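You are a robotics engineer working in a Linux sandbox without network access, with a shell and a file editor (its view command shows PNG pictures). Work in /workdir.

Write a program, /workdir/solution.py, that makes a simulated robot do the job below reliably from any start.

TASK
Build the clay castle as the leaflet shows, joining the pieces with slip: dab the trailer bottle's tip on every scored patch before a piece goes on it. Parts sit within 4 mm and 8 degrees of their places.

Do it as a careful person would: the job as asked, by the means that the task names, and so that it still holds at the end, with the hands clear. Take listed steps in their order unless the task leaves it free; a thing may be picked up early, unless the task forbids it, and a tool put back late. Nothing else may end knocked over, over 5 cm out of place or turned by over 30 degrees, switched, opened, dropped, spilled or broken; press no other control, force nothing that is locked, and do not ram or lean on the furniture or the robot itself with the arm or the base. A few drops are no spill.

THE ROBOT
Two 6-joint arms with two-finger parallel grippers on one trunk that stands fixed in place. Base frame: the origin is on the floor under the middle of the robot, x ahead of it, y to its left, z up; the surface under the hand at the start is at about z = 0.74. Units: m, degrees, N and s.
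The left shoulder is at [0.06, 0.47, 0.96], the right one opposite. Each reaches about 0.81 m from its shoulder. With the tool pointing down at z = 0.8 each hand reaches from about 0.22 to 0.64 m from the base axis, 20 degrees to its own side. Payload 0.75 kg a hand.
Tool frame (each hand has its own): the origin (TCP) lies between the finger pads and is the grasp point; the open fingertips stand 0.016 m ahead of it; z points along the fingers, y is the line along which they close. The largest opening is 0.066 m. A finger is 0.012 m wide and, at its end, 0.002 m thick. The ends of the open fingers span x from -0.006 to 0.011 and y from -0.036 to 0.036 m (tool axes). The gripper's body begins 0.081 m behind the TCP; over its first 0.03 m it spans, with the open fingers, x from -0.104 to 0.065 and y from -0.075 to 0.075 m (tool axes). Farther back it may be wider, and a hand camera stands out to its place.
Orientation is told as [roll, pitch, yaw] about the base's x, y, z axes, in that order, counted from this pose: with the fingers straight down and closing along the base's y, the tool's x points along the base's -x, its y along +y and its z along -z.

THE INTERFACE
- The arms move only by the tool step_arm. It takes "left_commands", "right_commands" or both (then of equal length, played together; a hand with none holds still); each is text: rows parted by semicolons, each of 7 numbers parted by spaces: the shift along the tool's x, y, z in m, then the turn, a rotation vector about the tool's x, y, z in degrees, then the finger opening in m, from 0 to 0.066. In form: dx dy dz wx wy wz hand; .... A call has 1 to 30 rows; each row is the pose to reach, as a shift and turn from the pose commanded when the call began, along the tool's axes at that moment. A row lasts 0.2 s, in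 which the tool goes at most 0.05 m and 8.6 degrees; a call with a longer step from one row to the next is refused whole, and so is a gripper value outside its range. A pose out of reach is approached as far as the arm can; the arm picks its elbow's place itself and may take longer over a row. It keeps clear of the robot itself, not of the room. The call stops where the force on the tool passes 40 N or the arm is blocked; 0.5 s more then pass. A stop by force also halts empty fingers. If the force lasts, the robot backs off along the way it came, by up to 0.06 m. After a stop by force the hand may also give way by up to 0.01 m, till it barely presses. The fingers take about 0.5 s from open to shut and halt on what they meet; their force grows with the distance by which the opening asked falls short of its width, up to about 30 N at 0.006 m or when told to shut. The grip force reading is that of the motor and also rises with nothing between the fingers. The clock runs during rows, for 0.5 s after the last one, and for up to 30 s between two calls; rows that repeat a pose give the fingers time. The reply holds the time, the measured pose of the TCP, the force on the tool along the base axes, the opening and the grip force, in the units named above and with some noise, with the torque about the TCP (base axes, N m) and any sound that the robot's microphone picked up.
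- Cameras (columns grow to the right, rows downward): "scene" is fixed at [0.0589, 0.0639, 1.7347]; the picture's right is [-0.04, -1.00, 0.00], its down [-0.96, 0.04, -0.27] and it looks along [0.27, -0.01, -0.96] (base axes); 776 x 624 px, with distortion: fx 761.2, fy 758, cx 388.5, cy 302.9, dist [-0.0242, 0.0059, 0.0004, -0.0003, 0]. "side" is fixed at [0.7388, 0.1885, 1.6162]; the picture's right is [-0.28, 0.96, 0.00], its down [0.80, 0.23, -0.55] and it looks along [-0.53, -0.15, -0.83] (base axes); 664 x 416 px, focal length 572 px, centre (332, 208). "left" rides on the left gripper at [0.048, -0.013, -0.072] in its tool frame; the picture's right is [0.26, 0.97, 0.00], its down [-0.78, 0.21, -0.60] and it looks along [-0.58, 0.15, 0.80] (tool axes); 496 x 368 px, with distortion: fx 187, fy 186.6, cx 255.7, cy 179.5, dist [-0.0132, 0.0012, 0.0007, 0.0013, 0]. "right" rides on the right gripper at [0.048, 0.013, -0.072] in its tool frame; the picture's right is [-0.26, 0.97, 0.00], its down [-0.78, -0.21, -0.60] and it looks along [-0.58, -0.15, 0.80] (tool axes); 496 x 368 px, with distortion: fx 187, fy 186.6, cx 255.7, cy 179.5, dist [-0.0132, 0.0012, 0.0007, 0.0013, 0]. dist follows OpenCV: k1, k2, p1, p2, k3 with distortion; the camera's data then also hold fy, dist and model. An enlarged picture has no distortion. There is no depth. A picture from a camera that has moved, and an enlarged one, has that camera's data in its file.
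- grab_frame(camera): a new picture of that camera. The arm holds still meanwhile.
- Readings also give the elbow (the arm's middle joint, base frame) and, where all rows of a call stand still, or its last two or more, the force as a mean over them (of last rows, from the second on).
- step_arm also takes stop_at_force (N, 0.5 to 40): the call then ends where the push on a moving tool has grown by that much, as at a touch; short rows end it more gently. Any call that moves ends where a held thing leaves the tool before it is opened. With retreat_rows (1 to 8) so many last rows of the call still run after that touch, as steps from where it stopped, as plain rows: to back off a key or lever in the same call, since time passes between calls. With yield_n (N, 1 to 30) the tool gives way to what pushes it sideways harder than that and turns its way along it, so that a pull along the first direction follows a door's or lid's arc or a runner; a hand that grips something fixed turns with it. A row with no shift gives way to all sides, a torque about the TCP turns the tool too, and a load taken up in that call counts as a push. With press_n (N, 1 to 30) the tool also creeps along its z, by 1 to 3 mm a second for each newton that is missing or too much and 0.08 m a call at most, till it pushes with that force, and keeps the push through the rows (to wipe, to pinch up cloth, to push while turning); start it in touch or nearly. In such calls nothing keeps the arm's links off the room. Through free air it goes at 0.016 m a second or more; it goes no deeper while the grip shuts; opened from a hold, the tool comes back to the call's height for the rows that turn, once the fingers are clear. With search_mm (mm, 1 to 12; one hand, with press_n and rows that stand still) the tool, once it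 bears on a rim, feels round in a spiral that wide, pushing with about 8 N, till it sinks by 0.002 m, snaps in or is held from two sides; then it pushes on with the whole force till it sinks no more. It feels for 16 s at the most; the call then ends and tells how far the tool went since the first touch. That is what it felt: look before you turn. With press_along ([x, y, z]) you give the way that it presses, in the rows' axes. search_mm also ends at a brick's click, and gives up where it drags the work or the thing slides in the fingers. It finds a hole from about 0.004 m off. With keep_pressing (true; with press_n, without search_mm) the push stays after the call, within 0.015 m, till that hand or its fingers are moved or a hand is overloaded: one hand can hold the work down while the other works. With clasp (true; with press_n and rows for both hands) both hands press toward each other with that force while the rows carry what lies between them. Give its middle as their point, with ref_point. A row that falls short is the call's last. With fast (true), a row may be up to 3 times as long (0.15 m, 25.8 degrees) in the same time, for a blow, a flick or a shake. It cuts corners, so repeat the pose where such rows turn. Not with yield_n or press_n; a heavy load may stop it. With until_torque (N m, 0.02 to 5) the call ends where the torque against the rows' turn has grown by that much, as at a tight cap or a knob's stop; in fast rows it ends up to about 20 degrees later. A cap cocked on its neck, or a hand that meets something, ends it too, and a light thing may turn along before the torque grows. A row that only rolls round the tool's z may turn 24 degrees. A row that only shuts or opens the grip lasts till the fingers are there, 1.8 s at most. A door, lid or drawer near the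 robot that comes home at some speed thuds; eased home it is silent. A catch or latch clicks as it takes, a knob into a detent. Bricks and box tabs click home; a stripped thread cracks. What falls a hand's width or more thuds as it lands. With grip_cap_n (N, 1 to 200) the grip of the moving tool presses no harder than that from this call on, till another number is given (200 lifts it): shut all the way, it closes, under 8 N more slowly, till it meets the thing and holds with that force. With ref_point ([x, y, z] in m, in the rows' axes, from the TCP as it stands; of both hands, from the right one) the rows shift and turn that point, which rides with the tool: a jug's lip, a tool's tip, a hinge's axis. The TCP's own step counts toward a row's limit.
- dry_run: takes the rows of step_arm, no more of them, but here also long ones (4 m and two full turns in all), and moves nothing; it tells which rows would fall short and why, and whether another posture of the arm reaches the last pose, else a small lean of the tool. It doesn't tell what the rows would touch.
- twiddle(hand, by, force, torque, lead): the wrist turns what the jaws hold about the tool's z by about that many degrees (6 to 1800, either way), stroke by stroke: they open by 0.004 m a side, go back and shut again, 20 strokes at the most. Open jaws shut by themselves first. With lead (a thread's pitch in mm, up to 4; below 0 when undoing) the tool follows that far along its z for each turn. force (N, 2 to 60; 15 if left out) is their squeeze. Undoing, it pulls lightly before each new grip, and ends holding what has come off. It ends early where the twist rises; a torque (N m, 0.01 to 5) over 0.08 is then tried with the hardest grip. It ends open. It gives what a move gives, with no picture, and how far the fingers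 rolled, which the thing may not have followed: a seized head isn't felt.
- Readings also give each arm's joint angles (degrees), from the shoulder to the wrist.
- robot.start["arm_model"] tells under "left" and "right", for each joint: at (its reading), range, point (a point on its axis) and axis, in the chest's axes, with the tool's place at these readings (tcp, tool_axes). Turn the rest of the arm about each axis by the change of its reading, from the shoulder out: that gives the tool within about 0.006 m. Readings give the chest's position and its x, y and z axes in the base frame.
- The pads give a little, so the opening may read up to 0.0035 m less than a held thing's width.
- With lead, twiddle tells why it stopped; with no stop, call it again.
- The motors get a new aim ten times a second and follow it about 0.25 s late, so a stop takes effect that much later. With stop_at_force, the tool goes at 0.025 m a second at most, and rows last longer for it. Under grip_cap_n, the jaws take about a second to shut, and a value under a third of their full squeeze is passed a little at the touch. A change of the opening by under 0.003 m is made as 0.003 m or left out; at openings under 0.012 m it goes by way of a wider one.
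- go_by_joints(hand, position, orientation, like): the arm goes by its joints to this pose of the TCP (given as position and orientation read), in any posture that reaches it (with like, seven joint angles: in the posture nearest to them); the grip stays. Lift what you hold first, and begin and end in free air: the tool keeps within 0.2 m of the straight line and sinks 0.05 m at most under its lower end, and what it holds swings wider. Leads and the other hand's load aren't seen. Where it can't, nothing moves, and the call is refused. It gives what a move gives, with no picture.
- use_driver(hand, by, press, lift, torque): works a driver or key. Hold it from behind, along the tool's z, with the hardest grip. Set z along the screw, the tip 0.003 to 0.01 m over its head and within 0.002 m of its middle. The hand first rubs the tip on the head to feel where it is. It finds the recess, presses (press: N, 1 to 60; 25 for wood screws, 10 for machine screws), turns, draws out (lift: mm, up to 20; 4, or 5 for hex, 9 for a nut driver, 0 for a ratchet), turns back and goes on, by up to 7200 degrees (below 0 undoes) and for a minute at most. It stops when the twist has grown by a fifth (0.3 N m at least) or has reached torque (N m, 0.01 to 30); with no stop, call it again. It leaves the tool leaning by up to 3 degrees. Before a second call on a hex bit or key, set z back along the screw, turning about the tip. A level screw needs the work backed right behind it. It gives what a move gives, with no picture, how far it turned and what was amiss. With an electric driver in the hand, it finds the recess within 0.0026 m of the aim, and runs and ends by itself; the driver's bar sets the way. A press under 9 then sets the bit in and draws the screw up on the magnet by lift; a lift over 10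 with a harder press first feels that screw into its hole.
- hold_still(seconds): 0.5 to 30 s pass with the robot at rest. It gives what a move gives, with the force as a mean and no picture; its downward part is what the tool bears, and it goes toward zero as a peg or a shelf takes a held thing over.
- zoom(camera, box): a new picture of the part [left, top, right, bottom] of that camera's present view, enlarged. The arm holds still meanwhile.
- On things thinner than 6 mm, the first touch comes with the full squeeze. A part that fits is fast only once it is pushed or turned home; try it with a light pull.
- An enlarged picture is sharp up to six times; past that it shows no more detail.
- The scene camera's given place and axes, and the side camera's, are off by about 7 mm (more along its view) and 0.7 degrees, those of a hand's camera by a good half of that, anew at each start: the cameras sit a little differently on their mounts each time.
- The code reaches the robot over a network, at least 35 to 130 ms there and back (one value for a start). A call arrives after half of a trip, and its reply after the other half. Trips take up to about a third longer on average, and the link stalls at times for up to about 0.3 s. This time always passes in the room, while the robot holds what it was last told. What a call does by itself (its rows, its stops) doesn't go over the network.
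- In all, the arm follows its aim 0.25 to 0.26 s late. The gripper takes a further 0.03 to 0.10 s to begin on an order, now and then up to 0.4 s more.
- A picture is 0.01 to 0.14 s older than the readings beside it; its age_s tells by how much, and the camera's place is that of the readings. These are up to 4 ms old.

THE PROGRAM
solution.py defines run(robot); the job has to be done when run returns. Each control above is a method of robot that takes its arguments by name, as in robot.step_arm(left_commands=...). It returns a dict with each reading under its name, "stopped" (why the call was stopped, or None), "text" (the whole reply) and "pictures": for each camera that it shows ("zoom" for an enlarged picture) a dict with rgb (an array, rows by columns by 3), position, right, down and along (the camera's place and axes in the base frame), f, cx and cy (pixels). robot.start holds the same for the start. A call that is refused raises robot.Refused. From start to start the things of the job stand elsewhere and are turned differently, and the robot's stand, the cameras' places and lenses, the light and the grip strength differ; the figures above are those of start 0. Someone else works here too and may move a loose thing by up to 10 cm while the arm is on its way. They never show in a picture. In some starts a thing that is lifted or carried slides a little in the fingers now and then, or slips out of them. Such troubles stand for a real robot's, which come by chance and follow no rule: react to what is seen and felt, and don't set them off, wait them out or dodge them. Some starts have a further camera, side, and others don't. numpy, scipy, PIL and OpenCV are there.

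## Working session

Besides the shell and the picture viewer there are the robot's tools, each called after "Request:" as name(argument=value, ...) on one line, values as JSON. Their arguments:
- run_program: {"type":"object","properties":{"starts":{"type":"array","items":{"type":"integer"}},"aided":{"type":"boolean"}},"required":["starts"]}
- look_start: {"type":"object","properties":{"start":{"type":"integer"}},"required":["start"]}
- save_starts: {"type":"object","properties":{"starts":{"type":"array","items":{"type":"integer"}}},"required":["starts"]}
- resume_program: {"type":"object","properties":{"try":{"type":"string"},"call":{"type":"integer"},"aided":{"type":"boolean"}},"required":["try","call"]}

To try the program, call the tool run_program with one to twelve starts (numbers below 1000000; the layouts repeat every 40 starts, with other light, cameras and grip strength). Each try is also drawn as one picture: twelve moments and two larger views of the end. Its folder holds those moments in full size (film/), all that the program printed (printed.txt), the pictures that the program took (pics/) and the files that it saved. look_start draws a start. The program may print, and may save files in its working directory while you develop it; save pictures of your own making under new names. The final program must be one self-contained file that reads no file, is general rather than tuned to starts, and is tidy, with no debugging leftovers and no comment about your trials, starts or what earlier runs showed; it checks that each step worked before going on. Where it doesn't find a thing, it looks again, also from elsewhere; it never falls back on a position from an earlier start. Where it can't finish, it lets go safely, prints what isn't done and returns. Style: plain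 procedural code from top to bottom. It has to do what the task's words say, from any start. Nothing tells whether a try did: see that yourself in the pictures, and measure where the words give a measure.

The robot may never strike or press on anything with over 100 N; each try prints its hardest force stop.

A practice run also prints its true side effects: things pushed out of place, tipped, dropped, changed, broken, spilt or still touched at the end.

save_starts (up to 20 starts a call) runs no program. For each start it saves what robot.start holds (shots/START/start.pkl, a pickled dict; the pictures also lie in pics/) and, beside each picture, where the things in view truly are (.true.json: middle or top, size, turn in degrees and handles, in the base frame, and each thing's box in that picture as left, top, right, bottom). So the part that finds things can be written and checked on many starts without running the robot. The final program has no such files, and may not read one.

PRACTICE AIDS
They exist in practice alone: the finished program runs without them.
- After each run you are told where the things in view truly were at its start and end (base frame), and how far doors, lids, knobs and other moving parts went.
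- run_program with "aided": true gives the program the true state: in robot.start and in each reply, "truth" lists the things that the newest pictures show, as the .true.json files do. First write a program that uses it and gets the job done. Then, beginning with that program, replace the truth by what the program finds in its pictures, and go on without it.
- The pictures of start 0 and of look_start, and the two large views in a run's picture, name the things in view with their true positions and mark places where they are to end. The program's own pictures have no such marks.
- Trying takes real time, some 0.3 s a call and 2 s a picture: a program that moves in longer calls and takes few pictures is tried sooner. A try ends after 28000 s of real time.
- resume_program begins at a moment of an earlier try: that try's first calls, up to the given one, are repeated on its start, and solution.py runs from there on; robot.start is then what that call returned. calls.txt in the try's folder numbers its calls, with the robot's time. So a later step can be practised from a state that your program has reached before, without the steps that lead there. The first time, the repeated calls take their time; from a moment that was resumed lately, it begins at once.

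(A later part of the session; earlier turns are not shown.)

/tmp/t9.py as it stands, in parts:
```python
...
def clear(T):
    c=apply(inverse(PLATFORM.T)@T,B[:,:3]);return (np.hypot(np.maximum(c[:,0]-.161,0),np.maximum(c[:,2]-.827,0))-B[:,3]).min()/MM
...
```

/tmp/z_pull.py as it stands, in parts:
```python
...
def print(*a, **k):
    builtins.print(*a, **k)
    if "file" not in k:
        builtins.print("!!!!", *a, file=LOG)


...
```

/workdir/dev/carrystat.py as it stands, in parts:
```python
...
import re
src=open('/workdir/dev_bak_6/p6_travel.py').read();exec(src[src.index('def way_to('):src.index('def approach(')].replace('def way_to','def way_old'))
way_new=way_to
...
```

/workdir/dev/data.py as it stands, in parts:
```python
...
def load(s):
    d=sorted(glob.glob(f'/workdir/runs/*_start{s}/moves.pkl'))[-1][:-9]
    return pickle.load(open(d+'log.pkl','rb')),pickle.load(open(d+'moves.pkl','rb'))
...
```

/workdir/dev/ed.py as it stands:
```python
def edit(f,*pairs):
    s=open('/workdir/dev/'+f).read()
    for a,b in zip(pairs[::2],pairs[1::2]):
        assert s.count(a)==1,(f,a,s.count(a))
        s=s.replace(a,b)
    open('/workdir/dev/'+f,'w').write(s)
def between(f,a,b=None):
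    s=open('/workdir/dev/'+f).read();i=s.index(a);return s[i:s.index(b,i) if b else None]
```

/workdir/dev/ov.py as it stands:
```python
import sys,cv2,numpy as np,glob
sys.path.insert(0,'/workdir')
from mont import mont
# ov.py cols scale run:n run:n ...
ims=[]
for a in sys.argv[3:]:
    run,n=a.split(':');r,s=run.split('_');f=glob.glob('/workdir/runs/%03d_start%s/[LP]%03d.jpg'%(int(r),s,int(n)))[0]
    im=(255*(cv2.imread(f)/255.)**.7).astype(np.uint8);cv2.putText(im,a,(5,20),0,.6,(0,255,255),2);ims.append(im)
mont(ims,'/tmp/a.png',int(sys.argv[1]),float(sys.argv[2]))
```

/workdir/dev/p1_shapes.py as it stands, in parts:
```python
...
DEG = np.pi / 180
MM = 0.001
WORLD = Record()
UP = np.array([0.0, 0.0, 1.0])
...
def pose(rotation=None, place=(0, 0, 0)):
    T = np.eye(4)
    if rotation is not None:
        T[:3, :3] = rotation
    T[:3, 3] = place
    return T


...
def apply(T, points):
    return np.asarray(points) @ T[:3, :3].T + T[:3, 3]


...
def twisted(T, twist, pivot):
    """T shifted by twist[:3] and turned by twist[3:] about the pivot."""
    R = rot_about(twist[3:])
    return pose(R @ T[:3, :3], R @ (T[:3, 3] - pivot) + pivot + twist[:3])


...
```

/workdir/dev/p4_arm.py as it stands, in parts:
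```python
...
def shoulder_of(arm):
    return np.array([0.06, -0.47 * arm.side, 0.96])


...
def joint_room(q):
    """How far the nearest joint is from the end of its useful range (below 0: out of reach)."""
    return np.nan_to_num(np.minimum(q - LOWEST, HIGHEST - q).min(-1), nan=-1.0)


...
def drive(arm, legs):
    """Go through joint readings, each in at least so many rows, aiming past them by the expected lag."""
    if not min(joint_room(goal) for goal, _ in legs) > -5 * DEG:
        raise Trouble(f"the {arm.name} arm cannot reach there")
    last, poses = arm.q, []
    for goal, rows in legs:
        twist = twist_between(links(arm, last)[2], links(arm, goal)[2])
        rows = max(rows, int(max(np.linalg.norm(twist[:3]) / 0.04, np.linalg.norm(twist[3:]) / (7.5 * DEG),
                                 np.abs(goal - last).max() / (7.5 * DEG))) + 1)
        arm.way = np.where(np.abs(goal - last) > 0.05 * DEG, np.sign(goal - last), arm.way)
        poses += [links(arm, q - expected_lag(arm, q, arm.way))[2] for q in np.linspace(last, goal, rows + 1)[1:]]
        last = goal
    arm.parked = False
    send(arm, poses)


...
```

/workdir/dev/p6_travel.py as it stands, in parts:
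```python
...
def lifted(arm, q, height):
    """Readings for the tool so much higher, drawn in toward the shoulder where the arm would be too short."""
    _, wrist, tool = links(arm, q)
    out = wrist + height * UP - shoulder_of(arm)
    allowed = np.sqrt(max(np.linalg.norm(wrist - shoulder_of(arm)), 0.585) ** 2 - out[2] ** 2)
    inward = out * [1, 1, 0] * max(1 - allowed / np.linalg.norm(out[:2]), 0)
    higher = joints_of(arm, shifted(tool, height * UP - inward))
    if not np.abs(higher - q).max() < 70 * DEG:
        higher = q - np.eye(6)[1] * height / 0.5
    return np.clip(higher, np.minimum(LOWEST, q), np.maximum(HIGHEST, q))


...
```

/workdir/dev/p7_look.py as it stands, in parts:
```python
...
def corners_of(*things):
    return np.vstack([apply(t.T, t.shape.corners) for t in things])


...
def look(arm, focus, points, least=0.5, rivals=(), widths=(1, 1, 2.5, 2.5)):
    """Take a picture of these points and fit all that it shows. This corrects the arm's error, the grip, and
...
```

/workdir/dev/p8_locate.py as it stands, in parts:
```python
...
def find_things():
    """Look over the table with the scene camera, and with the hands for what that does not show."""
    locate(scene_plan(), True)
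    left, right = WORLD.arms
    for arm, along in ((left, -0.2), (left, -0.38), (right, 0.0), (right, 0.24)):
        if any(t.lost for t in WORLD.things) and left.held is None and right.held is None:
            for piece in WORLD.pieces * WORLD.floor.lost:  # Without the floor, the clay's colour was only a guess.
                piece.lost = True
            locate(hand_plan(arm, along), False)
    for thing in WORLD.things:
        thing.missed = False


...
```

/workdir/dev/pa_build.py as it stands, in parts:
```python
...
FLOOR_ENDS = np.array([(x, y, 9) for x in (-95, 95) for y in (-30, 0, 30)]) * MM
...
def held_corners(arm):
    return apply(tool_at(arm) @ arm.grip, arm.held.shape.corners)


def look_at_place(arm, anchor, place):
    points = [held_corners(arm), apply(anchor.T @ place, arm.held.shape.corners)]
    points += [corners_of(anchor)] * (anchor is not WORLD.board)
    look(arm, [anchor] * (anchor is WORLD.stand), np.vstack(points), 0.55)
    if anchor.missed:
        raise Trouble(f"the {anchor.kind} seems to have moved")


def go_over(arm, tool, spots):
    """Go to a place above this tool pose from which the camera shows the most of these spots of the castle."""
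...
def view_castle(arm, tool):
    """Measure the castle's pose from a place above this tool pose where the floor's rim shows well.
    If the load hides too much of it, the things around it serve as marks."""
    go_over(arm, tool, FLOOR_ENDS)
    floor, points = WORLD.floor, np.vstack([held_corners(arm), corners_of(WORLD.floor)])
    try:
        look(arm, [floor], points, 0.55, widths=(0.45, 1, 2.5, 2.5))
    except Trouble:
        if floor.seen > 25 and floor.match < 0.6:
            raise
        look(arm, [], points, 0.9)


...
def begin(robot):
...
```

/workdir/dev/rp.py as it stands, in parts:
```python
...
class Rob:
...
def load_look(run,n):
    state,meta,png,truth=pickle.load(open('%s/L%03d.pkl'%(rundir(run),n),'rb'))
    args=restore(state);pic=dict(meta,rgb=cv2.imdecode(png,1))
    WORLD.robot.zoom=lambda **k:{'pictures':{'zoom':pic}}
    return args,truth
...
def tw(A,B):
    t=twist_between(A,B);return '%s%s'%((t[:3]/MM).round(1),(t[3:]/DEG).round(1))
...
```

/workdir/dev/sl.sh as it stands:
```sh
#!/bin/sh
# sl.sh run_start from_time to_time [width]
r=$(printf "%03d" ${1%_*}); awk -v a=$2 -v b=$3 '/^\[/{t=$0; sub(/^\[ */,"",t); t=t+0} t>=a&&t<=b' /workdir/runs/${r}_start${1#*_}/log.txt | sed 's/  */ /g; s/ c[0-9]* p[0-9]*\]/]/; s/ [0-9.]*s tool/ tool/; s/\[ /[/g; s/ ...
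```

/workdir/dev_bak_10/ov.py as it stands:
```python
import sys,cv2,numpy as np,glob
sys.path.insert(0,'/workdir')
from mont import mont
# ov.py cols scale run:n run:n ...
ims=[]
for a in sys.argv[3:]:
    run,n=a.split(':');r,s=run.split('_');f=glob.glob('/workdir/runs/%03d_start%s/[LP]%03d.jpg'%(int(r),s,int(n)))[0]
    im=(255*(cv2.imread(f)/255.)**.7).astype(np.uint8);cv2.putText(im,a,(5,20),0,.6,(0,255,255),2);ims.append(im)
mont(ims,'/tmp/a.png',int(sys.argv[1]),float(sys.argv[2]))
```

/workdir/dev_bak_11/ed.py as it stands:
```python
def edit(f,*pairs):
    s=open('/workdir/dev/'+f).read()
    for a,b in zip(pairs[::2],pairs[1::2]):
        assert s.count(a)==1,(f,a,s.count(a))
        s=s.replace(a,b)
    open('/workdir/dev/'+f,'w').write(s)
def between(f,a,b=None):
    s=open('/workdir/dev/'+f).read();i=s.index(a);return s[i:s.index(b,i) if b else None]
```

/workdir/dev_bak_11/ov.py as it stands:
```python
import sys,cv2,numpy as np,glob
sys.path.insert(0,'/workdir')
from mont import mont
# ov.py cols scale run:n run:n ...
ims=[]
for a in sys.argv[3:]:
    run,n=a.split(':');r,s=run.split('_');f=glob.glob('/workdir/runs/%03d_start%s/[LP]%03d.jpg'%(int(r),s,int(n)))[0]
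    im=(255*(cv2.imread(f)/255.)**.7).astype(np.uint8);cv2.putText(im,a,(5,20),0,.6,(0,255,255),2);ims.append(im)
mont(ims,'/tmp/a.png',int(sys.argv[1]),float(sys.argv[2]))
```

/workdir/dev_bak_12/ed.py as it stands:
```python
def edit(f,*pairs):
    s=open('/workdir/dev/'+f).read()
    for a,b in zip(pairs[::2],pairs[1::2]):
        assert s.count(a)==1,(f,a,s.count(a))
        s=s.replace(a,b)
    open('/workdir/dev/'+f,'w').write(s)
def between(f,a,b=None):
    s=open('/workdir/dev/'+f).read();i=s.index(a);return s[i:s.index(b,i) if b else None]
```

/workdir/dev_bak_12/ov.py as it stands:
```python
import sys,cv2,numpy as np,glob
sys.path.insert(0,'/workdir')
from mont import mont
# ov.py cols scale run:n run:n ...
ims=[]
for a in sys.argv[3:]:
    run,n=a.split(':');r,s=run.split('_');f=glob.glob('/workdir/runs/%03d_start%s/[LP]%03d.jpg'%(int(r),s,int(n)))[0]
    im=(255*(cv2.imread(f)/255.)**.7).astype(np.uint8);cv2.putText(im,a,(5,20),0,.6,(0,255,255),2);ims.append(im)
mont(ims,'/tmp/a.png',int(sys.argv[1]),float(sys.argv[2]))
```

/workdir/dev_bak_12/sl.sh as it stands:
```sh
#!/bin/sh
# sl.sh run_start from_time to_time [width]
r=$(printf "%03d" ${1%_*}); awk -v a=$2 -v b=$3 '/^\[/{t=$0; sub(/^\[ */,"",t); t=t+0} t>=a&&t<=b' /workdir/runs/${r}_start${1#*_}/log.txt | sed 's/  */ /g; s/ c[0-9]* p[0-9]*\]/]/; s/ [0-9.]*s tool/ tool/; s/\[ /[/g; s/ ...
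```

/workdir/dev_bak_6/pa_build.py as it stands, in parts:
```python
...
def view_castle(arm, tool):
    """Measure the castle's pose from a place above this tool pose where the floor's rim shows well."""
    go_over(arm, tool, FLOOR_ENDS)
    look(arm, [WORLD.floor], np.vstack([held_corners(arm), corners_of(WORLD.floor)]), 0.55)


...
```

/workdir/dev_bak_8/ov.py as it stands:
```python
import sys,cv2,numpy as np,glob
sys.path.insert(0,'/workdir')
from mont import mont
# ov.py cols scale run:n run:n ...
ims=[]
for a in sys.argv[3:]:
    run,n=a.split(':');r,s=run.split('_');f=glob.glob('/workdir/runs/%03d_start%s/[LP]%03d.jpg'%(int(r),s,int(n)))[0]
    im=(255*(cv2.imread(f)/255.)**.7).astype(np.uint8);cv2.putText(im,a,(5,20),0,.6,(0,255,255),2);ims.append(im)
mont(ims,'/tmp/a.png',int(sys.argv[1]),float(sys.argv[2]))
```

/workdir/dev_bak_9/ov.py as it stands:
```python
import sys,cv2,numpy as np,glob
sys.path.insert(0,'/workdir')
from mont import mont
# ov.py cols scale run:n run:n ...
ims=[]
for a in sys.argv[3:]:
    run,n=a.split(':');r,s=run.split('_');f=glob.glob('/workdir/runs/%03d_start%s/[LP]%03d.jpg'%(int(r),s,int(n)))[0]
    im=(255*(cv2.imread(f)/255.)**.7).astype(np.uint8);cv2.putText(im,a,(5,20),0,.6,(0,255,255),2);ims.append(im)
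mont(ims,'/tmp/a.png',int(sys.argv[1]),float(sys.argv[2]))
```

```bash
cd /workdir/dev; cat > /tmp/t11.py <<'E'
exec(open('/workdir/dev/rp.py').read())
fs=sorted(glob.glob('/workdir/shots/*/start.pkl'));print(len(fs))
Q=[]
for f in fs:
    s=pickle.load(open(f,'rb'));r=Rob();r.start=s;begin(r)
    for a in WORLD.arms:
        Q.append(a.q/DEG)
        if '6136' in f or joint_room(a.q)<3*DEG: print(f[15:20],a.name,a.q/DEG,s[a.name+'_position'],s[a.name+'_orientation'],s[a.name+'_joint angles'])
print(np.min(Q,0),np.max(Q,0))
print([(j['range']) for j in s['arm_model']['left']['joints']] if 'joints' in s['arm_model']['left'] else s['arm_model']['left'])
E
python3 /tmp/t11.py
```

```text
81
1005/ left [ 59.239  57.719  15.641  -0.021 108.029  58.925] [0.3506, -0.0181, 0.9561] [1.2, 0.7, -0.3] [59.2, 58.4, 0.0, 14.4, 0.1, 108.7, 58.9]
38/st left [58.49  49.232 32.512  0.045 99.697 58.089] [0.3515, -0.0058, 0.9542] [1.2, 0.8, -0.4] [58.5, 49.2, 0.0, 32.5, 0.1, 99.7, 58.1]
5/sta left [58.333 48.941 32.811  0.1   99.604 58.141] [0.3524, -0.0047, 0.9555] [1.1, 0.8, -0.2] [58.4, 49.0, 0.0, 32.7, 0.1, 99.7, 58.1]
6136/ left [ 59.167  57.513  16.29    0.122 107.552  58.894] [0.351, -0.0183, 0.9549] [1.1, 0.8, -0.3] [59.2, 57.9, 0.0, 15.6, 0.1, 107.9, 58.8]
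6136/ right [ 28.072 -14.053 110.373  -0.018  84.709  28.07 ] [0.3067, -0.3385, 1.0328] [-0.5, 0.9, 0.0] [28.1, -14.0, 0.0, 110.3, 0.0, 84.8, 28.0]
[  8.538 -16.78   15.641  -0.134  76.581   8.426] [ 65.139  57.719 110.373   0.225 108.029  64.934]
{'at': [34.92, 8.72, 0.0, 80.66, 0.02, 91.82, 34.68], 'range': [[-175.0, 175.0], [-104.0, 70.0], [0.0, 0.0], [2.0, 178.0], [-175.0, 175.0], [-105.0, 126.0], [-175.0, 175.0]], 'point': [[0.06, 0.47, -0.048], [0.06, 0.47, 0.0], [0.06, 0.47, 0.0], [0.1455, 0.4103, 0.2875], [0.3095, 0.2958, 0.2897], [0.3915, 0.2386, 0.2908], [0.3897, 0.2398, 0.1861]], 'axis': [[0.0, 0.0, -1.0], [0.5724, 0.82, 0.0], [0.0, 0.0, 0.0], [0.5724, 0.82, 0.0], [-0.8199, 0.5723, -0.011], [0.5724, 0.82, -0.0004], [0.0172, -0.0115, 0.9998]], 'slides': [False, False, False, False, False, False, False], 'tcp': [0.3882, 0.2409, 0.0911], 'tool_axes': [[-0.9999, 0.0033, 0.0165], [0.0035, 0.9999, 0.0114], [-0.0164, 0.0115, -0.9998]]}
```

```bash
cd /workdir/dev; cat > /tmp/e.py <<'E'
from ed import *
edit('p4_arm.py','    if not min(joint_room(goal) for goal, _ in legs) > -5 * DEG:','    if not min(joint_room(goal) for goal, _ in legs) > min(-5 * DEG, joint_room(arm.q) - 1 * DEG):')
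edit('p6_travel.py','np.sqrt(max(np.linalg.norm(wrist - shoulder_of(arm)), 0.585) ** 2 - out[2] ** 2)','np.sqrt(np.clip(np.linalg.norm(wrist - shoulder_of(arm)), 0.585, 0.6) ** 2 - out[2] ** 2)')
edit('p8_locate.py','''            for piece in WORLD.pieces * WORLD.floor.lost:  # Without the floor, the clay's colour was only a guess.
                piece.lost = True
''','''            for piece in WORLD.pieces:  # Without the floor, the clay's colour was only a guess.
                piece.lost = piece.lost or WORLD.floor.lost
''')
E
PYTHONPATH=. python3 /tmp/e.py; grep -n ' \* [a-zA-Z(]' p[0-9a]_*.py | grep '\] \* \|pieces \*\|things \*' | grep -v 'MM\|DEG' | cut -c1-170; sh sl.sh 63_6154 680 830 190
```

```text
p1_shapes.py:123:                  sharp=(faces[:, 0, :3] * faces[:, 1, :3]).sum(1) < 0.8,
p2_vision.py:107:            miss = start + along[:, None] * rays - part.middle
p2_vision.py:153:    rows = view.T[:3, :2].T - (local[:, :2] / local[:, 2:])[:, :, None] * view.T[:3, 2]
p2_vision.py:182:    line = (pixels[:, None] + offsets[:, None] * normals[:, None]).astype(np.float32)
p2_vision.py:233:        return sign * np.array(moved)[owner, None, None] * (pixel_flow(view, points, f.pivot) @ f.factor)
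p3_survey.py:34:        np.copyto(target.rgb[part], np.clip(rgb[part] * wanted / np.maximum(got, 1e-3), 0, 255), "unsafe", mask)
p3_survey.py:226:        area = stats[label, cv2.CC_STAT_AREA] * COARSE ** 2
p4_arm.py:43:    radial = np.cos(waist)[..., None] * T[..., 0, :3] + np.sin(waist)[..., None] * T[..., 1, :3]
p4_arm.py:44:    across = np.cos(waist)[..., None] * T[..., 1, :3] - np.sin(waist)[..., None] * T[..., 0, :3]
p6_travel.py:53:    inward = out * [1, 1, 0] * max(1 - allowed / np.linalg.norm(out[:2]), 0)
p6_travel.py:56:        higher = q - np.eye(6)[1] * height / 0.5
p6_travel.py:129:    drive(arm, [(arm.q + share * (goal - arm.q), rows) for share, rows in [(0.17, 9)] * gently + [(0.3, 2), (1, 2)]])
p9_route.py:44:    way = UP - tool[2, 1] * tool[:3, 1]
p9_route.py:81:        low += 4 * (np.linalg.norm((some - failed)[:, :3] * [1, 1, 1, 25], axis=(1, 2)) < 0.8)
p9_route.py:156:    poses = np.concatenate([[piece.T] * len(skews), goals, places])
p9_route.py:159:    states = np.r_[[0] * len(skews), [1] * len(goals), 2 + np.arange(len(places))]
p9_route.py:161:    spans = np.r_[0.032 * np.abs(np.sin(skews)), [-LETTING_GO] * len(goals), np.zeros(len(places))]
pa_build.py:120:    points += [corners_of(anchor)] * (anchor is not WORLD.board)
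pa_build.py:121:    look(arm, [anchor] * (anchor is WORLD.stand), np.vstack(points), 0.55)
[681] miss [-0.6 0 1.1][0.1 0.1 0.1] F [2.0, -0.2, 1.3]
[683] fingers 0.0 -> 36.4
[685] dab_patch [-0.2 7.1 103.5] grip 30 in view True
[688] L103 r q0.57 h0.42/0.41 tool[-0.2 0. -0.3][0.1 -0.1 -0.1] floor(166,0.59,0.49)[-0.5 0.5 0.][0. 0. 0.3] held(279)[3. 0.8 -1.5][-0.5 2.1 0.3] true-mine [8. -4.8 -33.2]
[692] miss [6.8 -8.2 -2.8][-0.7 0.1 -0.7] F [-0.6, -2.3, 4.0]
[692] L104 r q0.88 h0.40/0.42 tool[-0.2 0.1 -0.2][0. 0 0.1] held(264)[-1.1 -0.1 2.2][0.2 -1.6 -0.] true-mine [9.2 -4.5 -31.5]
[694] touch miss [2.4 -1.2 3.6][0.4 -0.5 -0.2] F [-2.5, -4.0, 4.4]
[697] touch miss [2.7 -2.9 1.6][0.4 -0.2 -0.2] F [1.0, -3.0, 2.1]
[699] touch miss [-5.8 5.8 1.4][0.5 0.1 0.4] F [0.3, -0.1, 3.8]
[703] L105 r q h0.33/0.39 tool[0. 0 0.][0 0. 0.] held(268)[0. 0. 0.][0. 0. 0.] true-mine [8. -11.3 -31.2]
!!!! 703 s: the bottle is not seen in the fingers
[703] recover 
[710] P106 0.2s lost [] tipped [('spire', 1)] unknown []
[710] put_down bottle on stand
[717] miss [-1. 7.3 -0.5][0.6 -0.4 0.1] F [0.5, -0.5, 1.3]
[717] L107 r q0.35 h0.39/0.43 tool[0.1 0. 0.1][0 0 0.] stand(36,0.48,0.10)[0. 0. 0.][0. 0. 0.] held(276)[3.5 -0.4 -4.1][0.1 1.9 -0.1] true-mine [9.3 -5.8 -32.1]
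[719] put_down bottle on stand
[721] miss [0.1 -0.2 0.7][0 0 0.] F [1.6, 0.7, 1.8]
[721] L108 r q0.38 h0.38/0.42 tool[0. 0. 0.][0 0 0.] stand(38,0.41,0.10)[0. 0. 0.][0. 0. 0.] held(265)[5. -0.2 -0.5][-0.1 2.4 -0.2] true-mine [6.4 -5.3 -30.2]
[723] put_down bottle on stand
[725] miss [-2.8 5.4 10.5][0.9 -0.4 0.2] F [4.0, 0.2, 10.1]
[725] L109 r q0.12 h0.38/0.43 tool[0. 0. 0.][0 0 0.] stand(18,0.19,0.04)[0. 0. 0.][0. 0. 0.] held(258)[6.9 1.2 -0.9][-0.1 2.8 0.5] true-mine [10. -7. -27.]
[730] miss [-0.4 -0.3 -1.8][-0.4 0. -0.] F [2.5, 1.5, 0.9]
[732] touch miss [-0.1 1. 1.7][0.3 -0.1 0.3] F [1.2, 1.1, 1.4]
[735] touch miss [-0.3 -0.8 1.2][0.2 0 0.3] F [1.1, 0.4, 1.5]
[737] touch miss [0.2 -0.3 0.2][0.1 -0.1 0.1] F [0.0, -0.5, 0.2]
[739] touch miss [-0.1 -0.7 -0.1][-0.1 0.1 0.2] F [0.6, 0.9, 0.9]
[741] touch miss [0 -1. 1.3][0.4 -0.2 0.2] F [1.4, 0.8, 1.7]
[744] touch miss [0. -0.4 0.6][0.1 -0.1 -0.1] F [1.7, 0.7, 0.4]
[746] touch miss [0.4 -0.9 0.4][0.2 -0.2 0.1] F [1.9, 0.7, 1.6]
[748] touch miss [0.2 -0.4 0.3][0.2 0. 0.] F [1.2, -0.1, 1.2]
[750] touch miss [-0.4 0. -0.4][0 -0.1 0.2] F [3.4, 1.6, 3.7]
[752] touch miss [-0.1 0.2 4.4][0.2 0. 0.1] F [2.0, 1.9, 5.1]
[753] fingers 66.0 -> 66.0
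!!!! 755 s: the right hand could only lay down what it held
[755] recover 
[761] P110 0.8s lost [] tipped [('bottle', 90), ('spire', 1)] unknown []
[767] L111 r q0.92 h tool[0.3 -0.3 -0.3][0.1 0.1 0.]
[767] ROUND ['spire', 'tower', 'tower']
[767] pick tower left tilt 10 at [560. 235.1 748.] cost 5.2 
[777] miss [0.8 -1.5 0.2][-0.2 -0.2 -0.2] F [-2.6, 3.0, 0.6]
[777] L112 l q0.58 h tool[-0.1 0.3 -1.6][0.3 0 -0.] tower(159,0.60,0.55)[-0.1 0 0.][-0.1 0 -0.]
[779] miss [0.6 -0.7 1.5][-0.1 -0.3 -0.] F [0.0, 0.8, 2.6]
[781] fingers 0.0 -> 34.8
[782] put_down tower on board
[786] miss [-0.1 0.1 -0.3][0 0.1 0.2] F [1.9, -2.1, 0.8]
[786] L113 l q0.90 h0.71 tool[0.4 0.5 0.6][0.1 0.3 0.1] held(254)[0.1 0.6 1.1][0 0.2 0.4] true-mine [-0.4 -0.6 2.4]
[789] touch miss [1.3 1.2 1.3][-0.1 -0.3 -0.2] F [3.0, -3.6, 6.0]
[789] touch_down -> -1.2 0.0s
[791] fingers 59.8 -> 59.6
[793] L114 l q0.87 h tool[0.5 -0.3 0.1][-0.1 0.1 0.1] tower(156,0.89,0.83)[-1.4 -0.6 0.][0.1 -0.1 -0.]
[802] L115 r q0.84 h tool[-0.7 -0.4 0.4][0.1 0 0.] bottle(181,0.87,0.64)[0.6 0.6 -2.4][0.7 0.7 0.7]
[807] L116 r q0.53 h tool[0.4 0.3 -0.6][0.1 0 -0.] bottle(219,0.73,0.61)[-2.4 0.1 7.1][-2.7 -2.9 -1.1]
[807] pick bottle right tilt 36 at [460. -119.5 771.9] cost 2.8 
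[811] miss [-0.8 -0.5 2.1][0.2 0.6 0.4] F [0.6, 0.5, 2.4]
[811] L117 r q0.79 h tool[0.5 0.5 0.4][0. -0.2 -0.] bottle(198,0.81,0.55)[2. 0 -7.5][2.6 2.8 0.8]
[814] miss [0.3 0.2 -0.5][-0.1 0.2 -0.] F [1.6, 0.7, 1.5]
[815] fingers 0.0 -> 37.0
[817] put_down bottle on stand
[824] miss [0.3 2.3 -1.9][0.1 0.3 0.4] F [0.0, 0.9, 1.6]
[824] L118 r q-0.02 h0.57/0.65 tool[0.4 0.1 0.2][0. 0 0.] stand(0,0.00,0.00)[0. 0. 0.][0. 0. 0.] held(277)[0.7 0.3 -0.6][0.3 1.7 0.4] true-mine [-0.5 1.8 0.3]
!!!! 824 s: the stand is not where the right hand expected it
[824] recover 
```

```bash
cd /workdir/dev; sh sl.sh 63_6154 664 682 190; python3 ov.py 3 0.9 63_6154:102 63_6154:103 63_6154:104 63_6154:105 63_6154:107 63_6154:109; sed -n 50,178p p7_look.py
```

```text
[665] L101 l q0.58 h tool[-0.2 -0.2 0.9][0.1 0.1 0.] tower(144,0.60,0.48)[-0.6 0.2 -0.][-0.1 0. 0.]
[665] pick bottle right tilt 30 at [494.4 -306.7 760.] cost 2.2 
[677] miss [0.1 0.9 0.2][0. -0.1 -0.1] F [2.1, -0.9, 1.9]
[677] L102 r q0.89 h tool[0.1 -0.1 0.9][-0.1 0. 0.1] bottle(217,0.91,0.86)[0.1 -0.1 1.3][0.1 0.2 0.]
[679] miss [0.5 -0.1 1.8][0. 0 0.3] F [1.4, 0.9, 1.8]
[681] miss [-0.6 0 1.1][0.1 0.1 0.1] F [2.0, -0.2, 1.3]
def best_fit(view, things, focus, freedoms_for, tries, clay=None, **options):
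    """Fit, try by try, till all agrees well. A try is a width of the freedoms and, if any, another pose for the
    first focus to start from. With clay, that focus must have this colour. Gives the best quality and freedoms."""
    movers = [view] + view.riders + things
    start, best = [t.T for t in movers], (-1.0,)
    for width, rival in tries:
        for thing, T in zip(movers, start):
            thing.T = T
        if rival is not None:
            focus[0].T = rival
        freedoms = freedoms_for(width)
        overall = fit(view, things, freedoms, **options)
        quality = min([overall + 0.15] + [min(t.match * min(t.seen / 25, 1), t.firm + 0.3) for t in focus])
        quality -= 0.02 * width
        if clay is not None:
            tints = clay_tint(colours_of(view, focus[0], view.riders), clay)
            quality *= min(tints.sum() / (0.7 * len(tints) + 1), 1)
        if quality > best[0]:
            best = (quality, freedoms, [t.T for t in movers], [(t.seen, t.match, t.firm) for t in things])
        if quality > (0.68 if rival is None else 0.85):
            break
    for thing, T in zip(movers, best[2]):
        thing.T = T
    for thing, marks in zip(things, best[3]):
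        thing.seen, thing.match, thing.firm = marks
    return best[:2]


def fit_held(arm, view):
    """Measure how the held thing sits in the fingers; it may have slid down or, after a jolt, swung about the pads.
    Where other things cover much of it, the last measure counts for more than this picture."""
    held, tool = arm.held, tool_at(arm)
    held.T, pads = tool @ arm.grip, apply(tool, PADS)
    free, shown = (len(edge_points(view, held, 3, [held], view.riders + screens)[0]) for screens in ([], present()))
    if shown < min(0.6 * free, 120):
        view.riders.append(held)
        return
    covered = shown < 0.85 * free
    start, best, shift = tool @ (arm.grip if covered else arm.first_grip), (0.35, None), 0.6 if covered else 1.5
    # Each try: the swing that it starts from, how far it may have shifted, swung and sunk, and what speaks against it.
    # A wall shows only edge on, so that wrong poses fit it more easily.
    odds, (lean, turn) = (0.15, (0.35, 0.8)) if "wall" in held.kind else (0.06, (1.0, 1.2))
    odds += 0.06 * covered
    tries = [(0, shift, 1.7 * shift, shift, 0), (0, shift, 1.7 * shift, 6, 0.8 * odds)]
    tries += [(swung, 2, 4, 3, odds + 0.1 * (not arm.jolted)) for swung in (0, 9, -9, 18, -18, 27, -27, 36, -36)]
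    for count, (swung, shift, swing, sink, odds) in enumerate(tries):
        held.T = twisted(start, np.r_[0, 0, 0, swung * DEG * tool[:3, 1]], pads)
        factor = np.c_[spread([shift, 0.5, shift], [lean, swing, turn], tool[:3, :3]), np.r_[sink * MM * UP, 0, 0, 0]]
        fit(view, [held], [freedom([held], factor, pads)], present(), step=3)
        quality = 0.7 * held.match * min(held.seen / min(0.6 * shown, 50), 1) + 0.3 * (1 - held.amiss) - odds
        if quality > best[0]:
            best = (quality, held.T)
        if best[0] > (0.45 if count and not arm.jolted else 0.7):
            break
    if best[1] is None:
        raise Trouble(f"the {held.kind} is not seen in the fingers")
    held.T, arm.jolted = best[1], held is WORLD.bottle
    arm.grip = inverse(tool) @ held.T
    distance, angle = miss_of(arm.grip, arm.first_grip)
    if distance > 4 * MM or angle > 4 * DEG:
        arm.first_grip = arm.grip
    view.riders.append(held)


def loose_spread(thing, width):
    """How far a thing may be from where it was last seen."""
    if thing.flat:
        turn = min(2.5, 0.07 / thing.shape.radius) * (thing.shape.turns > 0)
        return seat_spread(thing, 1.8 * width, turn * width)
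    return spread(3.0 * width, [6 * width, 6 * width, 6 * width * (thing.shape.turns > 0)], thing.T[:3, :3])


def camera_doubt(arm):
    """Let the local part of the arm's error fade with the way gone; gives how the errors move the tool."""
    kept = np.exp(-np.linalg.norm(arm.q - arm.last_look) / (25 * DEG)) if arm.last_look is not None else 1.0
    scale = np.r_[np.ones(18), np.full(6, kept)]
    arm.error, arm.last_look = arm.error * scale, arm.q
    arm.doubt = arm.doubt * np.outer(scale, scale) + np.diag(ERROR_SPREAD ** 2 * (1.001 - scale ** 2))
    tool = tool_at(arm)
    return np.array([twist_between(tool, tool_at(arm, error=arm.error + 1e-5 * e)) / 1e-5 for e in np.eye(24)]).T


def look(arm, focus, points, least=0.5, rivals=(), widths=(1, 1, 2.5, 2.5)):
    """Take a picture of these points and fit all that it shows. This corrects the arm's error, the grip, and
    the poses of the things in focus. Out of focus, the castle's floor is the steadiest mark."""
    J = camera_doubt(arm)
    tool = tool_at(arm)
    view = hand_view(arm, points, least)
    if arm.held is not None:
        fit_held(arm, view)
    camera, S = view.T, J @ arm.doubt @ J.T
    things = view.things = [t for t in present() + [WORLD.board]
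                            if among(t, focus) or len(edge_points(view, t, 8, plain=True)[0]) > 5]
    before = [t.T for t in things]
    if not focus and sum(len(edge_points(view, t, 4, things, view.riders)[0]) for t in things) < 100:
        return view

    def freedoms_for(width):
        return [freedom(None, np.linalg.cholesky(S), tool[:3, 3])] + [
            freedom([t], loose_spread(t, width if among(t, focus) else 0.35 if t is WORLD.floor else 0.8))
            for t in things]

    tries = [(1.5, T) for T in rivals] + [(width, None) for width in (widths if arm.looks > 1 else 8 * [1])]
    doubtful = focus and not focus[0].sure
    quality, freedoms = best_fit(view, things, focus, freedoms_for, tries, arm.clay if doubtful else None,
                                 screens=[PLATFORM, WORLD.leaflet])
    if quality < (0.5 if doubtful else 0.42):
        for thing, T in zip(things, before):
            thing.T = T
        arm.looks = min(arm.looks, 2)
        raise Trouble(f"the {focus[0].kind if focus else 'table'} is not where the {arm.name} hand expected it")
    if arm.clay is None and among(WORLD.floor, things) and WORLD.floor.seen * WORLD.floor.match > 40:
        colours = colours_of(view, WORLD.floor, things + view.riders)
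        arm.clay = np.median(colours, 0) if len(colours) > 8 else None
    for thing, T in zip(things, before):
        fitted, kept = thing.T, among(thing, focus)
        if len(thing.variants) > 1 and thing.match > 0.6 and (kept or thing.flat and not thing.known):
            weigh(view, thing, things + view.riders)
        if not kept and thing is not WORLD.floor:
            thing.T = T @ inverse(fitted) @ thing.T
        thing.missed = thing.seen > 60 and thing.match < 0.2
    tell_long_walls_apart()
    gain = arm.doubt @ J.T @ np.linalg.inv(S)
    for _ in range(3):
        arm.error = arm.error + gain @ twist_between(tool_at(arm), view.T @ inverse(camera) @ tool)
    arm.doubt = arm.doubt - gain @ (S - freedoms[0].covariance) @ gain.T
    arm.looks += 1
    return view
```

View /tmp/a.png

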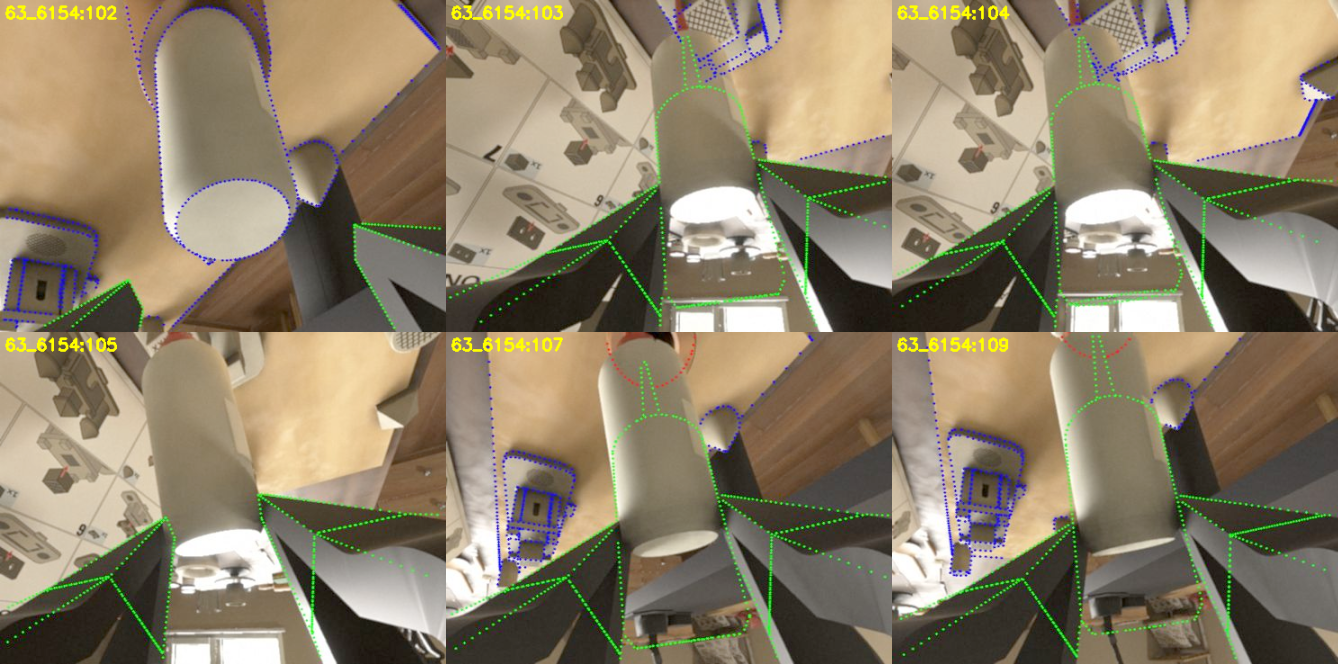

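```bash
cd /workdir/dev; sh sl.sh 63_6154 824 900 190 | grep -v touch; python3 ov.py 3 0.9 63_6154:117 63_6154:118 63_6154:120; sed -n 5,22p p7_look.py
```

```text
[824] miss [0.3 2.3 -1.9][0.1 0.3 0.4] F [0.0, 0.9, 1.6]
[824] L118 r q-0.02 h0.57/0.65 tool[0.4 0.1 0.2][0. 0 0.] stand(0,0.00,0.00)[0. 0. 0.][0. 0. 0.] held(277)[0.7 0.3 -0.6][0.3 1.7 0.4] true-mine [-0.5 1.8 0.3]
!!!! 824 s: the stand is not where the right hand expected it
[824] recover 
[831] P119 0.2s lost [] tipped [('spire', 1)] unknown []
[831] put_down bottle on stand
[838] miss [-0.1 -0.3 -0.9][-0.1 0 -0.2] F [1.1, 1.1, 1.1]
[838] L120 r q-0.02 h0.56/0.63 tool[0. 0. 0.][0. 0. 0.] stand(0,0.00,0.00)[0. 0. 0.][0. 0. 0.] held(277)[0.3 -0.1 -0.2][-0.6 0.2 -0.4] true-mine [-0.2 0.5 0.4]
[840] put_down bottle on stand
[842] miss [0.3 0.4 0.4][0. -0.2 0.2] F [1.0, 1.3, 2.3]
[842] L121 r q-0.02 h0.58/0.62 tool[0. 0. 0.][0. 0. 0.] stand(0,0.00,0.00)[0. 0. 0.][0. 0. 0.] held(281)[-0.6 0.1 1.1][0.1 -0.7 0.1] true-mine [0.2 0.8 0.9]
[844] put_down bottle on stand
[846] miss [0.1 -1.1 1.1][0.3 0. -0.] F [1.4, 1.5, 0.6]
[846] L122 r q-0.02 h0.64/0.64 tool[0. 0. 0.][0. 0. 0.] stand(0,0.00,0.00)[0. 0. 0.][0. 0. 0.] held(277)[0.4 -0.1 -0.7][0 0.4 -0.1] true-mine [-0.5 1.1 0.3]
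[851] miss [-0.1 -0.5 -0.3][-0.2 -0.1 -0.1] F [1.1, 1.0, 1.9]
[881] fingers 66.0 -> 65.6
!!!! 882 s: the right hand could only lay down what it held
[882] recover 
[889] P123 0.3s lost ['bottle'] tipped [('spire', 1)] unknown []
Traceback (most recent call last):
 File "solution.py", line 2850, in run
 _run(robot)
 ~~~~^^^^^^^
 File "solution.py", line 2554, in run
 recover()
 ~~~~~~~^^
 File "solution.py", line 2872, in recover
 _recover()
 ~~~~~~~~^^
 File "solution.py", line 2836, in outer
 return inner(*a, **k)
 File "solution.py", line 2704, in outer
 r = inner(*a, **k)
 File "solution.py", line 2495, in recover
 find_things()
 ~~~~~~~~~~~^^
 File "solution.py", line 1557, in find_things
 for piece in WORLD.pieces * WORLD.floor.lost: # Without the floor, the clay's colour was only a guess.
 ~~~~~~~~~~~~~^~~~~~~~~~~~~~~~~~
TypeError: can't multiply sequence by non-int of type 'numpy.bool'
!!!! _things()
 ~~~~~~~~~~~^^
 File "solution.py", line 1557, in find_things
 for piece in WORLD.pieces * WORLD.floor.lost: # Without the floor, the clay's colour was only a guess.
 ~~~~~~~~~~~~~^~~~~~~~~~~~~~~~~~
TypeError: can't multiply sequence by non-int of type 'numpy.bool'

[889] END
def corners_of(*things):
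    return np.vstack([apply(t.T, t.shape.corners) for t in things])


def hand_view(arm, points, least=0.5):
    """An enlarged picture of the hand's camera that holds these points, and at least that share of its field."""
    lens, tool = arm.lens, tool_at(arm)
    lens.T = tool @ arm.mount
    pixels = project(lens, points)
    low, high = np.clip([pixels.min(0) - 18, pixels.max(0) + 18], 0, lens.size)
    size = (lens.size * np.clip(((high - low) / lens.size).max(), least, 0.9)).astype(int)
    corner = np.clip((low + high - size) / 2, 0, lens.size - size).astype(int)
    reply = WORLD.robot.zoom(camera=arm.name, box=[int(n) for n in (*corner, *(corner + size))])
    view = view_of(reply["pictures"]["zoom"])
    view.T = lens.T
    view.riders = hand_solids(tool, arm.opening + MM * (arm.held is not None))[:2]
    return view
```

View /tmp/a.png

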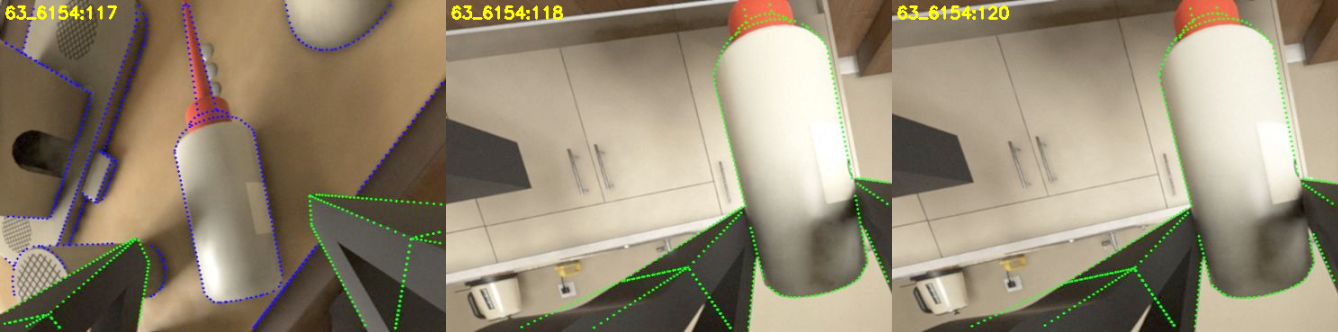

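```bash
cd /workdir/dev; cat > /tmp/e.py <<'E'
from ed import *
edit('p7_look.py',
'''    # Each try: the swing that it starts from, how far it may have shifted, swung and sunk, and what speaks against it.
    # A wall shows only edge on, so that wrong poses fit it more easily.
''','''    # Each try: the swing and drop that it starts from, how far it may have shifted, swung and sunk from there, and
    # what speaks against it. A wall shows only edge on, so that wrong poses fit it more easily.
''',
'''    tries = [(0, shift, 1.7 * shift, shift, 0), (0, shift, 1.7 * shift, 6, 0.8 * odds)]
    tries += [(swung, 2, 4, 3, odds + 0.1 * (not arm.jolted)) for swung in (0, 9, -9, 18, -18, 27, -27, 36, -36)]
    for count, (swung, shift, swing, sink, odds) in enumerate(tries):
        held.T = twisted(start, np.r_[0, 0, 0, swung * DEG * tool[:3, 1]], pads)
''','''    spare = (apply(start, held.shape.corners)[:, 2].max() - pads[2]) / MM
    tries = [(0, 0, shift, 1.7 * shift, shift, 0), (0, 0, shift, 1.7 * shift, 6, 0.8 * odds)]
    tries += [(0, drop, 2.5, 4, 4, odds + 0.03) for drop in np.arange(12, spare + 3, 8)]
    tries += [(swung, 0, 2, 4, 3, odds + 0.1 * (not arm.jolted)) for swung in (0, 9, -9, 18, -18, 27, -27, 36, -36)]
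    for count, (swung, drop, shift, swing, sink, odds) in enumerate(tries):
        held.T = twisted(start, np.r_[-drop * MM * UP, swung * DEG * tool[:3, 1]], pads)
''')
edit('pa_build.py',
'''def look_at_place(arm, anchor, place):
    points = [held_corners(arm), apply(anchor.T @ place, arm.held.shape.corners)]
    points += [corners_of(anchor)] * (anchor is not WORLD.board)
    look(arm, [anchor] * (anchor is WORLD.stand), np.vstack(points), 0.55)
''','''def look_past_load(arm, thing, points, widths):
    """Measure a thing's pose. If the load hides too much of it, the things around it serve as marks."""
    try:
        look(arm, [thing], points, 0.55, widths=widths)
    except Trouble:
        if thing.seen > 25 and thing.match < 0.6:
            raise
        look(arm, [], points, 0.9)


def look_at_place(arm, anchor, place):
    points = [held_corners(arm), apply(anchor.T @ place, arm.held.shape.corners)]
    points = np.vstack(points + [corners_of(anchor)] * (anchor is not WORLD.board))
    if anchor is WORLD.stand:
        look_past_load(arm, anchor, points, (1, 1, 2.5, 2.5))
    else:
        look(arm, [], points, 0.55)
''',
'''    """Measure the castle's pose from a place above this tool pose where the floor's rim shows well.
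    If the load hides too much of it, the things around it serve as marks."""
    go_over(arm, tool, FLOOR_ENDS)
    floor, points = WORLD.floor, np.vstack([held_corners(arm), corners_of(WORLD.floor)])
    try:
        look(arm, [floor], points, 0.55, widths=(0.45, 1, 2.5, 2.5))
    except Trouble:
        if floor.seen > 25 and floor.match < 0.6:
            raise
        look(arm, [], points, 0.9)
''','''    """Measure the castle's pose from a place above this tool pose where the floor's rim shows well."""
    go_over(arm, tool, FLOOR_ENDS)
    look_past_load(arm, WORLD.floor, np.vstack([held_corners(arm), corners_of(WORLD.floor)]), (0.45, 1, 2.5, 2.5))
''')
E
PYTHONPATH=. python3 /tmp/e.py; cat > /tmp/t12.py <<'E'
exec(open('/workdir/dev/rp.py').read())
_fit=fit;H=[]
def fit(view,things,*a,**k):
    r=_fit(view,things,*a,**k)
    if len(things)==1 and any(things[0] is x.held for x in WORLD.arms): H.append(0.7*things[0].match+0.3*(1-things[0].amiss))
    return r
for n in map(int,sys.argv[2:]):
    args,truth=load_look(sys.argv[1],n);arm=args[0];g=arm.grip;H.clear()
    try: look(*args);r='ok'
    except Trouble as e: r=str(e)
    print(n,r,tw(g,arm.grip),np.round(H,2))
E
python3 /tmp/t12.py 063_start6154 103 104 105 107 108 109
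```

```text
103 ok [22.7 -0.6 24.9][ 0.1  3.  -0.8] [0.41 0.41 0.39 0.5  0.67 0.45 0.39 0.39 0.39 0.39 0.32 0.32 0.3  0.35 0.25 0.36]
104 ok [24.6  1.1 10.4][ 0.4  5.2 -0.8] [0.41 0.41 0.39 0.57 0.47 0.46 0.44 0.39 0.42 0.39 0.33 0.31 0.3  0.39 0.25 0.42]
105 ok [32.5 -4.2 15.1][ 1.3  7.8 -2.8] [0.32 0.3  0.3  0.4  0.41 0.55 0.48 0.33 0.37 0.32 0.34 0.34 0.31 0.34 0.28 0.37]
107 the stand is not where the right hand expected it [37.3 -2.4 11.3][ 0.9 12.1 -0.8] [0.37 0.38 0.36 0.89]
108 the stand is not where the right hand expected it [34.  -2.1 15.4][ 0.9 10.2 -0.6] [0.37 0.37 0.38 0.9 ]
109 the stand is not where the right hand expected it [39.8  0.1  4.7][ 0.2 15.6 -0. ] [0.36 0.38 0.41 0.86]
```

```bash
cd /workdir/dev; cat > /tmp/e.py <<'E'
from ed import *
edit('pa_build.py','        if thing.seen > 25 and thing.match < 0.6:','        if thing.seen > (25 if thing is WORLD.floor else 60) and thing.match < 0.6:')
E
PYTHONPATH=. python3 /tmp/e.py; cat ../runs/06[03]*/log.txt | grep -o 'stand([0-9]*,[0-9.]*' | cut -d'(' -f2 | sort -n | awk 'NR%10==1' | tr '\n' ' '; cd ../runs; for d in 0[3-6]*_start*; do s=${d#*start}; if [ $((s % 40)) = 28 ] && [ -f $d/log.txt ]; then echo $d $(grep -c '!!!!' $d/log.txt); grep 'pick tower' $d/log.txt | cut -c1-120|head -1; fi; done; grep -n -A12 'pick tower' 063_start6148/log.txt | head -16 | cut -c1-170
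```

```text
0,0.00 33,0.94 66,0.96 74,0.78 75,0.88 76,0.93 77,0.91 79,0.92 80,0.88 81,0.88 81,0.95 82,0.96 83,0.89 84,0.94 86,0.94 88,0.84 036_start68 1
[  607 c336 p103] pick tower left tilt 12 at [477.1 292.7 773.7] cost 7.6
040_start108 1
[  744 c400 p135] pick tower left tilt 12 at [477.  301.  773.3] cost 7.4
043_start108 11
[  744 c0 p0] pick tower left tilt 12 at [477.  301.  773.3] cost 7.4
044_start108 3
[  744 c0 p0] pick tower left tilt 12 at [477.  301.  773.3] cost 7.4
045_start2108 0
[  701 c392 p129] pick tower left tilt 11 at [492.9 277.  773.6] cost 6.8
054_start4068 0
[  599 c315 p99] pick tower left tilt 10 at [493.  285.2 773. ] cost 6.9 
058_start6028 1
[  635 c338 p108] pick tower left tilt 12 at [505.2 285.4 772.6] cost 7.6 
063_start6148 1
[  989 c444 p141] pick tower left tilt 6 at [492.8 276.8 773.6] cost 6.9 
387:[  989 c444 p141] pick tower left tilt 6 at [492.8 276.8 773.6] cost 6.9 
388-[ 1000 c446 p141]     settle miss [-1.4 -1.2 2.4][-0.4 -0.4 -0.2] F [1.6, -0.3, 2.8]
389-[ 1000 c447 p142] L124 l q0.88 h 0.1s tool[-0.1 0.1 -0.2][ 0. -0.  0.1] tower(176,0.90,0.83)[0.1 0.2 0.7][-0.1 0.1 -0.3]
390-[ 1003 c448 p142]     settle miss [-1.2 1. -2.3][0.4 0.4 0.2] F [-2.9, 2.0, 2.3]
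391-[ 1005 c449 p142]     settle miss [ 1. -0.4 1.5][-0.4 -0.4 -0.2] F [0.8, -0.9, 1.9]
392-[ 1006 c450 p142]     fingers 0.0 -> 34.7
393-[ 1009 c451 p142] put_down tower on board
394-[ 1015 c452 p142]     settle miss [ 0.8 0.1 -0.1][0.2 0.1 0.3] F [1.5, 0.4, 1.5]
395-[ 1015 c453 p143] L125 l q1.01 h0.88 0.1s tool[ 0.1 0.4 -0.2][0. 0.1 0. ] held(266)[ 1.4 -0.6 4.3][-0.3 -3.1 -0.8] true-mine [0.8 0.6 0.1]
396-[ 1018 c454 p143]     settle miss [-0.3 0.3 -1. ][ 0.1 -0. -0.3] F [-0.4, 0.5, 0.7]
397-[ 1018 c455 p144] L126 l q1.06 h0.87 0.1s tool[ 0.2 -0.2 0.1][-0.1 0. -0. ] held(273)[ 0. -0.  0.1][-0.2 0. -0. ] true-mine [0.4 0.7 0.3]
398-[ 1021 c456 p144]     settle touch miss [ 0.3 -1.6 2.2][-0.3 -0.1 0.2] F [1.0, -1.4, 5.1]
399-[ 1021 c456 p144]   touch_down -> -0.3 0.0s
--
469:[ 1169 c534 p166] pick tower left tilt 10 at [319.9 169.9 748. ] cost 0.1 
470-[ 1180 c536 p166]     settle miss [ 0.5 -1.4 0.2][-0.4 0. -0.1] F [1.1, 0.5, 1.3]
```

```bash
cd /workdir/dev; python3 - <<'E'
import pickle,glob
for run in ('063_start6148','058_start6028','054_start4068','045_start2108'):
    last=None
    for f in sorted(glob.glob(f'/workdir/runs/{run}/L*.pkl')):
        tr=pickle.load(open(f,'rb'))[3]
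        s=[(t['name'][:12],t['centre'],t['yaw'],t['tilt']) for t in tr if 'scoring' in t['name']]
        if s and s!=last: print(run,f[-8:-4],s); last=s
E
python3 ov.py 2 1.3 63_6148:124 63_6148:125
```

```text
063_start6148 L002 [('wire scoring', [0.518, 0.259, 0.746], -86.0, 37)]
063_start6148 L044 [('wire scoring', [0.518, 0.259, 0.746], -86.0, 36)]
063_start6148 L125 [('wire scoring', [0.526, 0.259, 0.746], -86.0, 36)]
058_start6028 L002 [('wire scoring', [0.518, 0.259, 0.746], -86.0, 37)]
058_start6028 L039 [('wire scoring', [0.518, 0.259, 0.746], -86.0, 36)]
058_start6028 L102 [('wire scoring', [0.519, 0.259, 0.746], -86.0, 27)]
054_start4068 L002 [('wire scoring', [0.518, 0.259, 0.746], -86.0, 37)]
054_start4068 L040 [('wire scoring', [0.518, 0.259, 0.746], -86.0, 36)]
054_start4068 L092 [('wire scoring', [0.521, 0.26, 0.746], -85.0, 3)]
```

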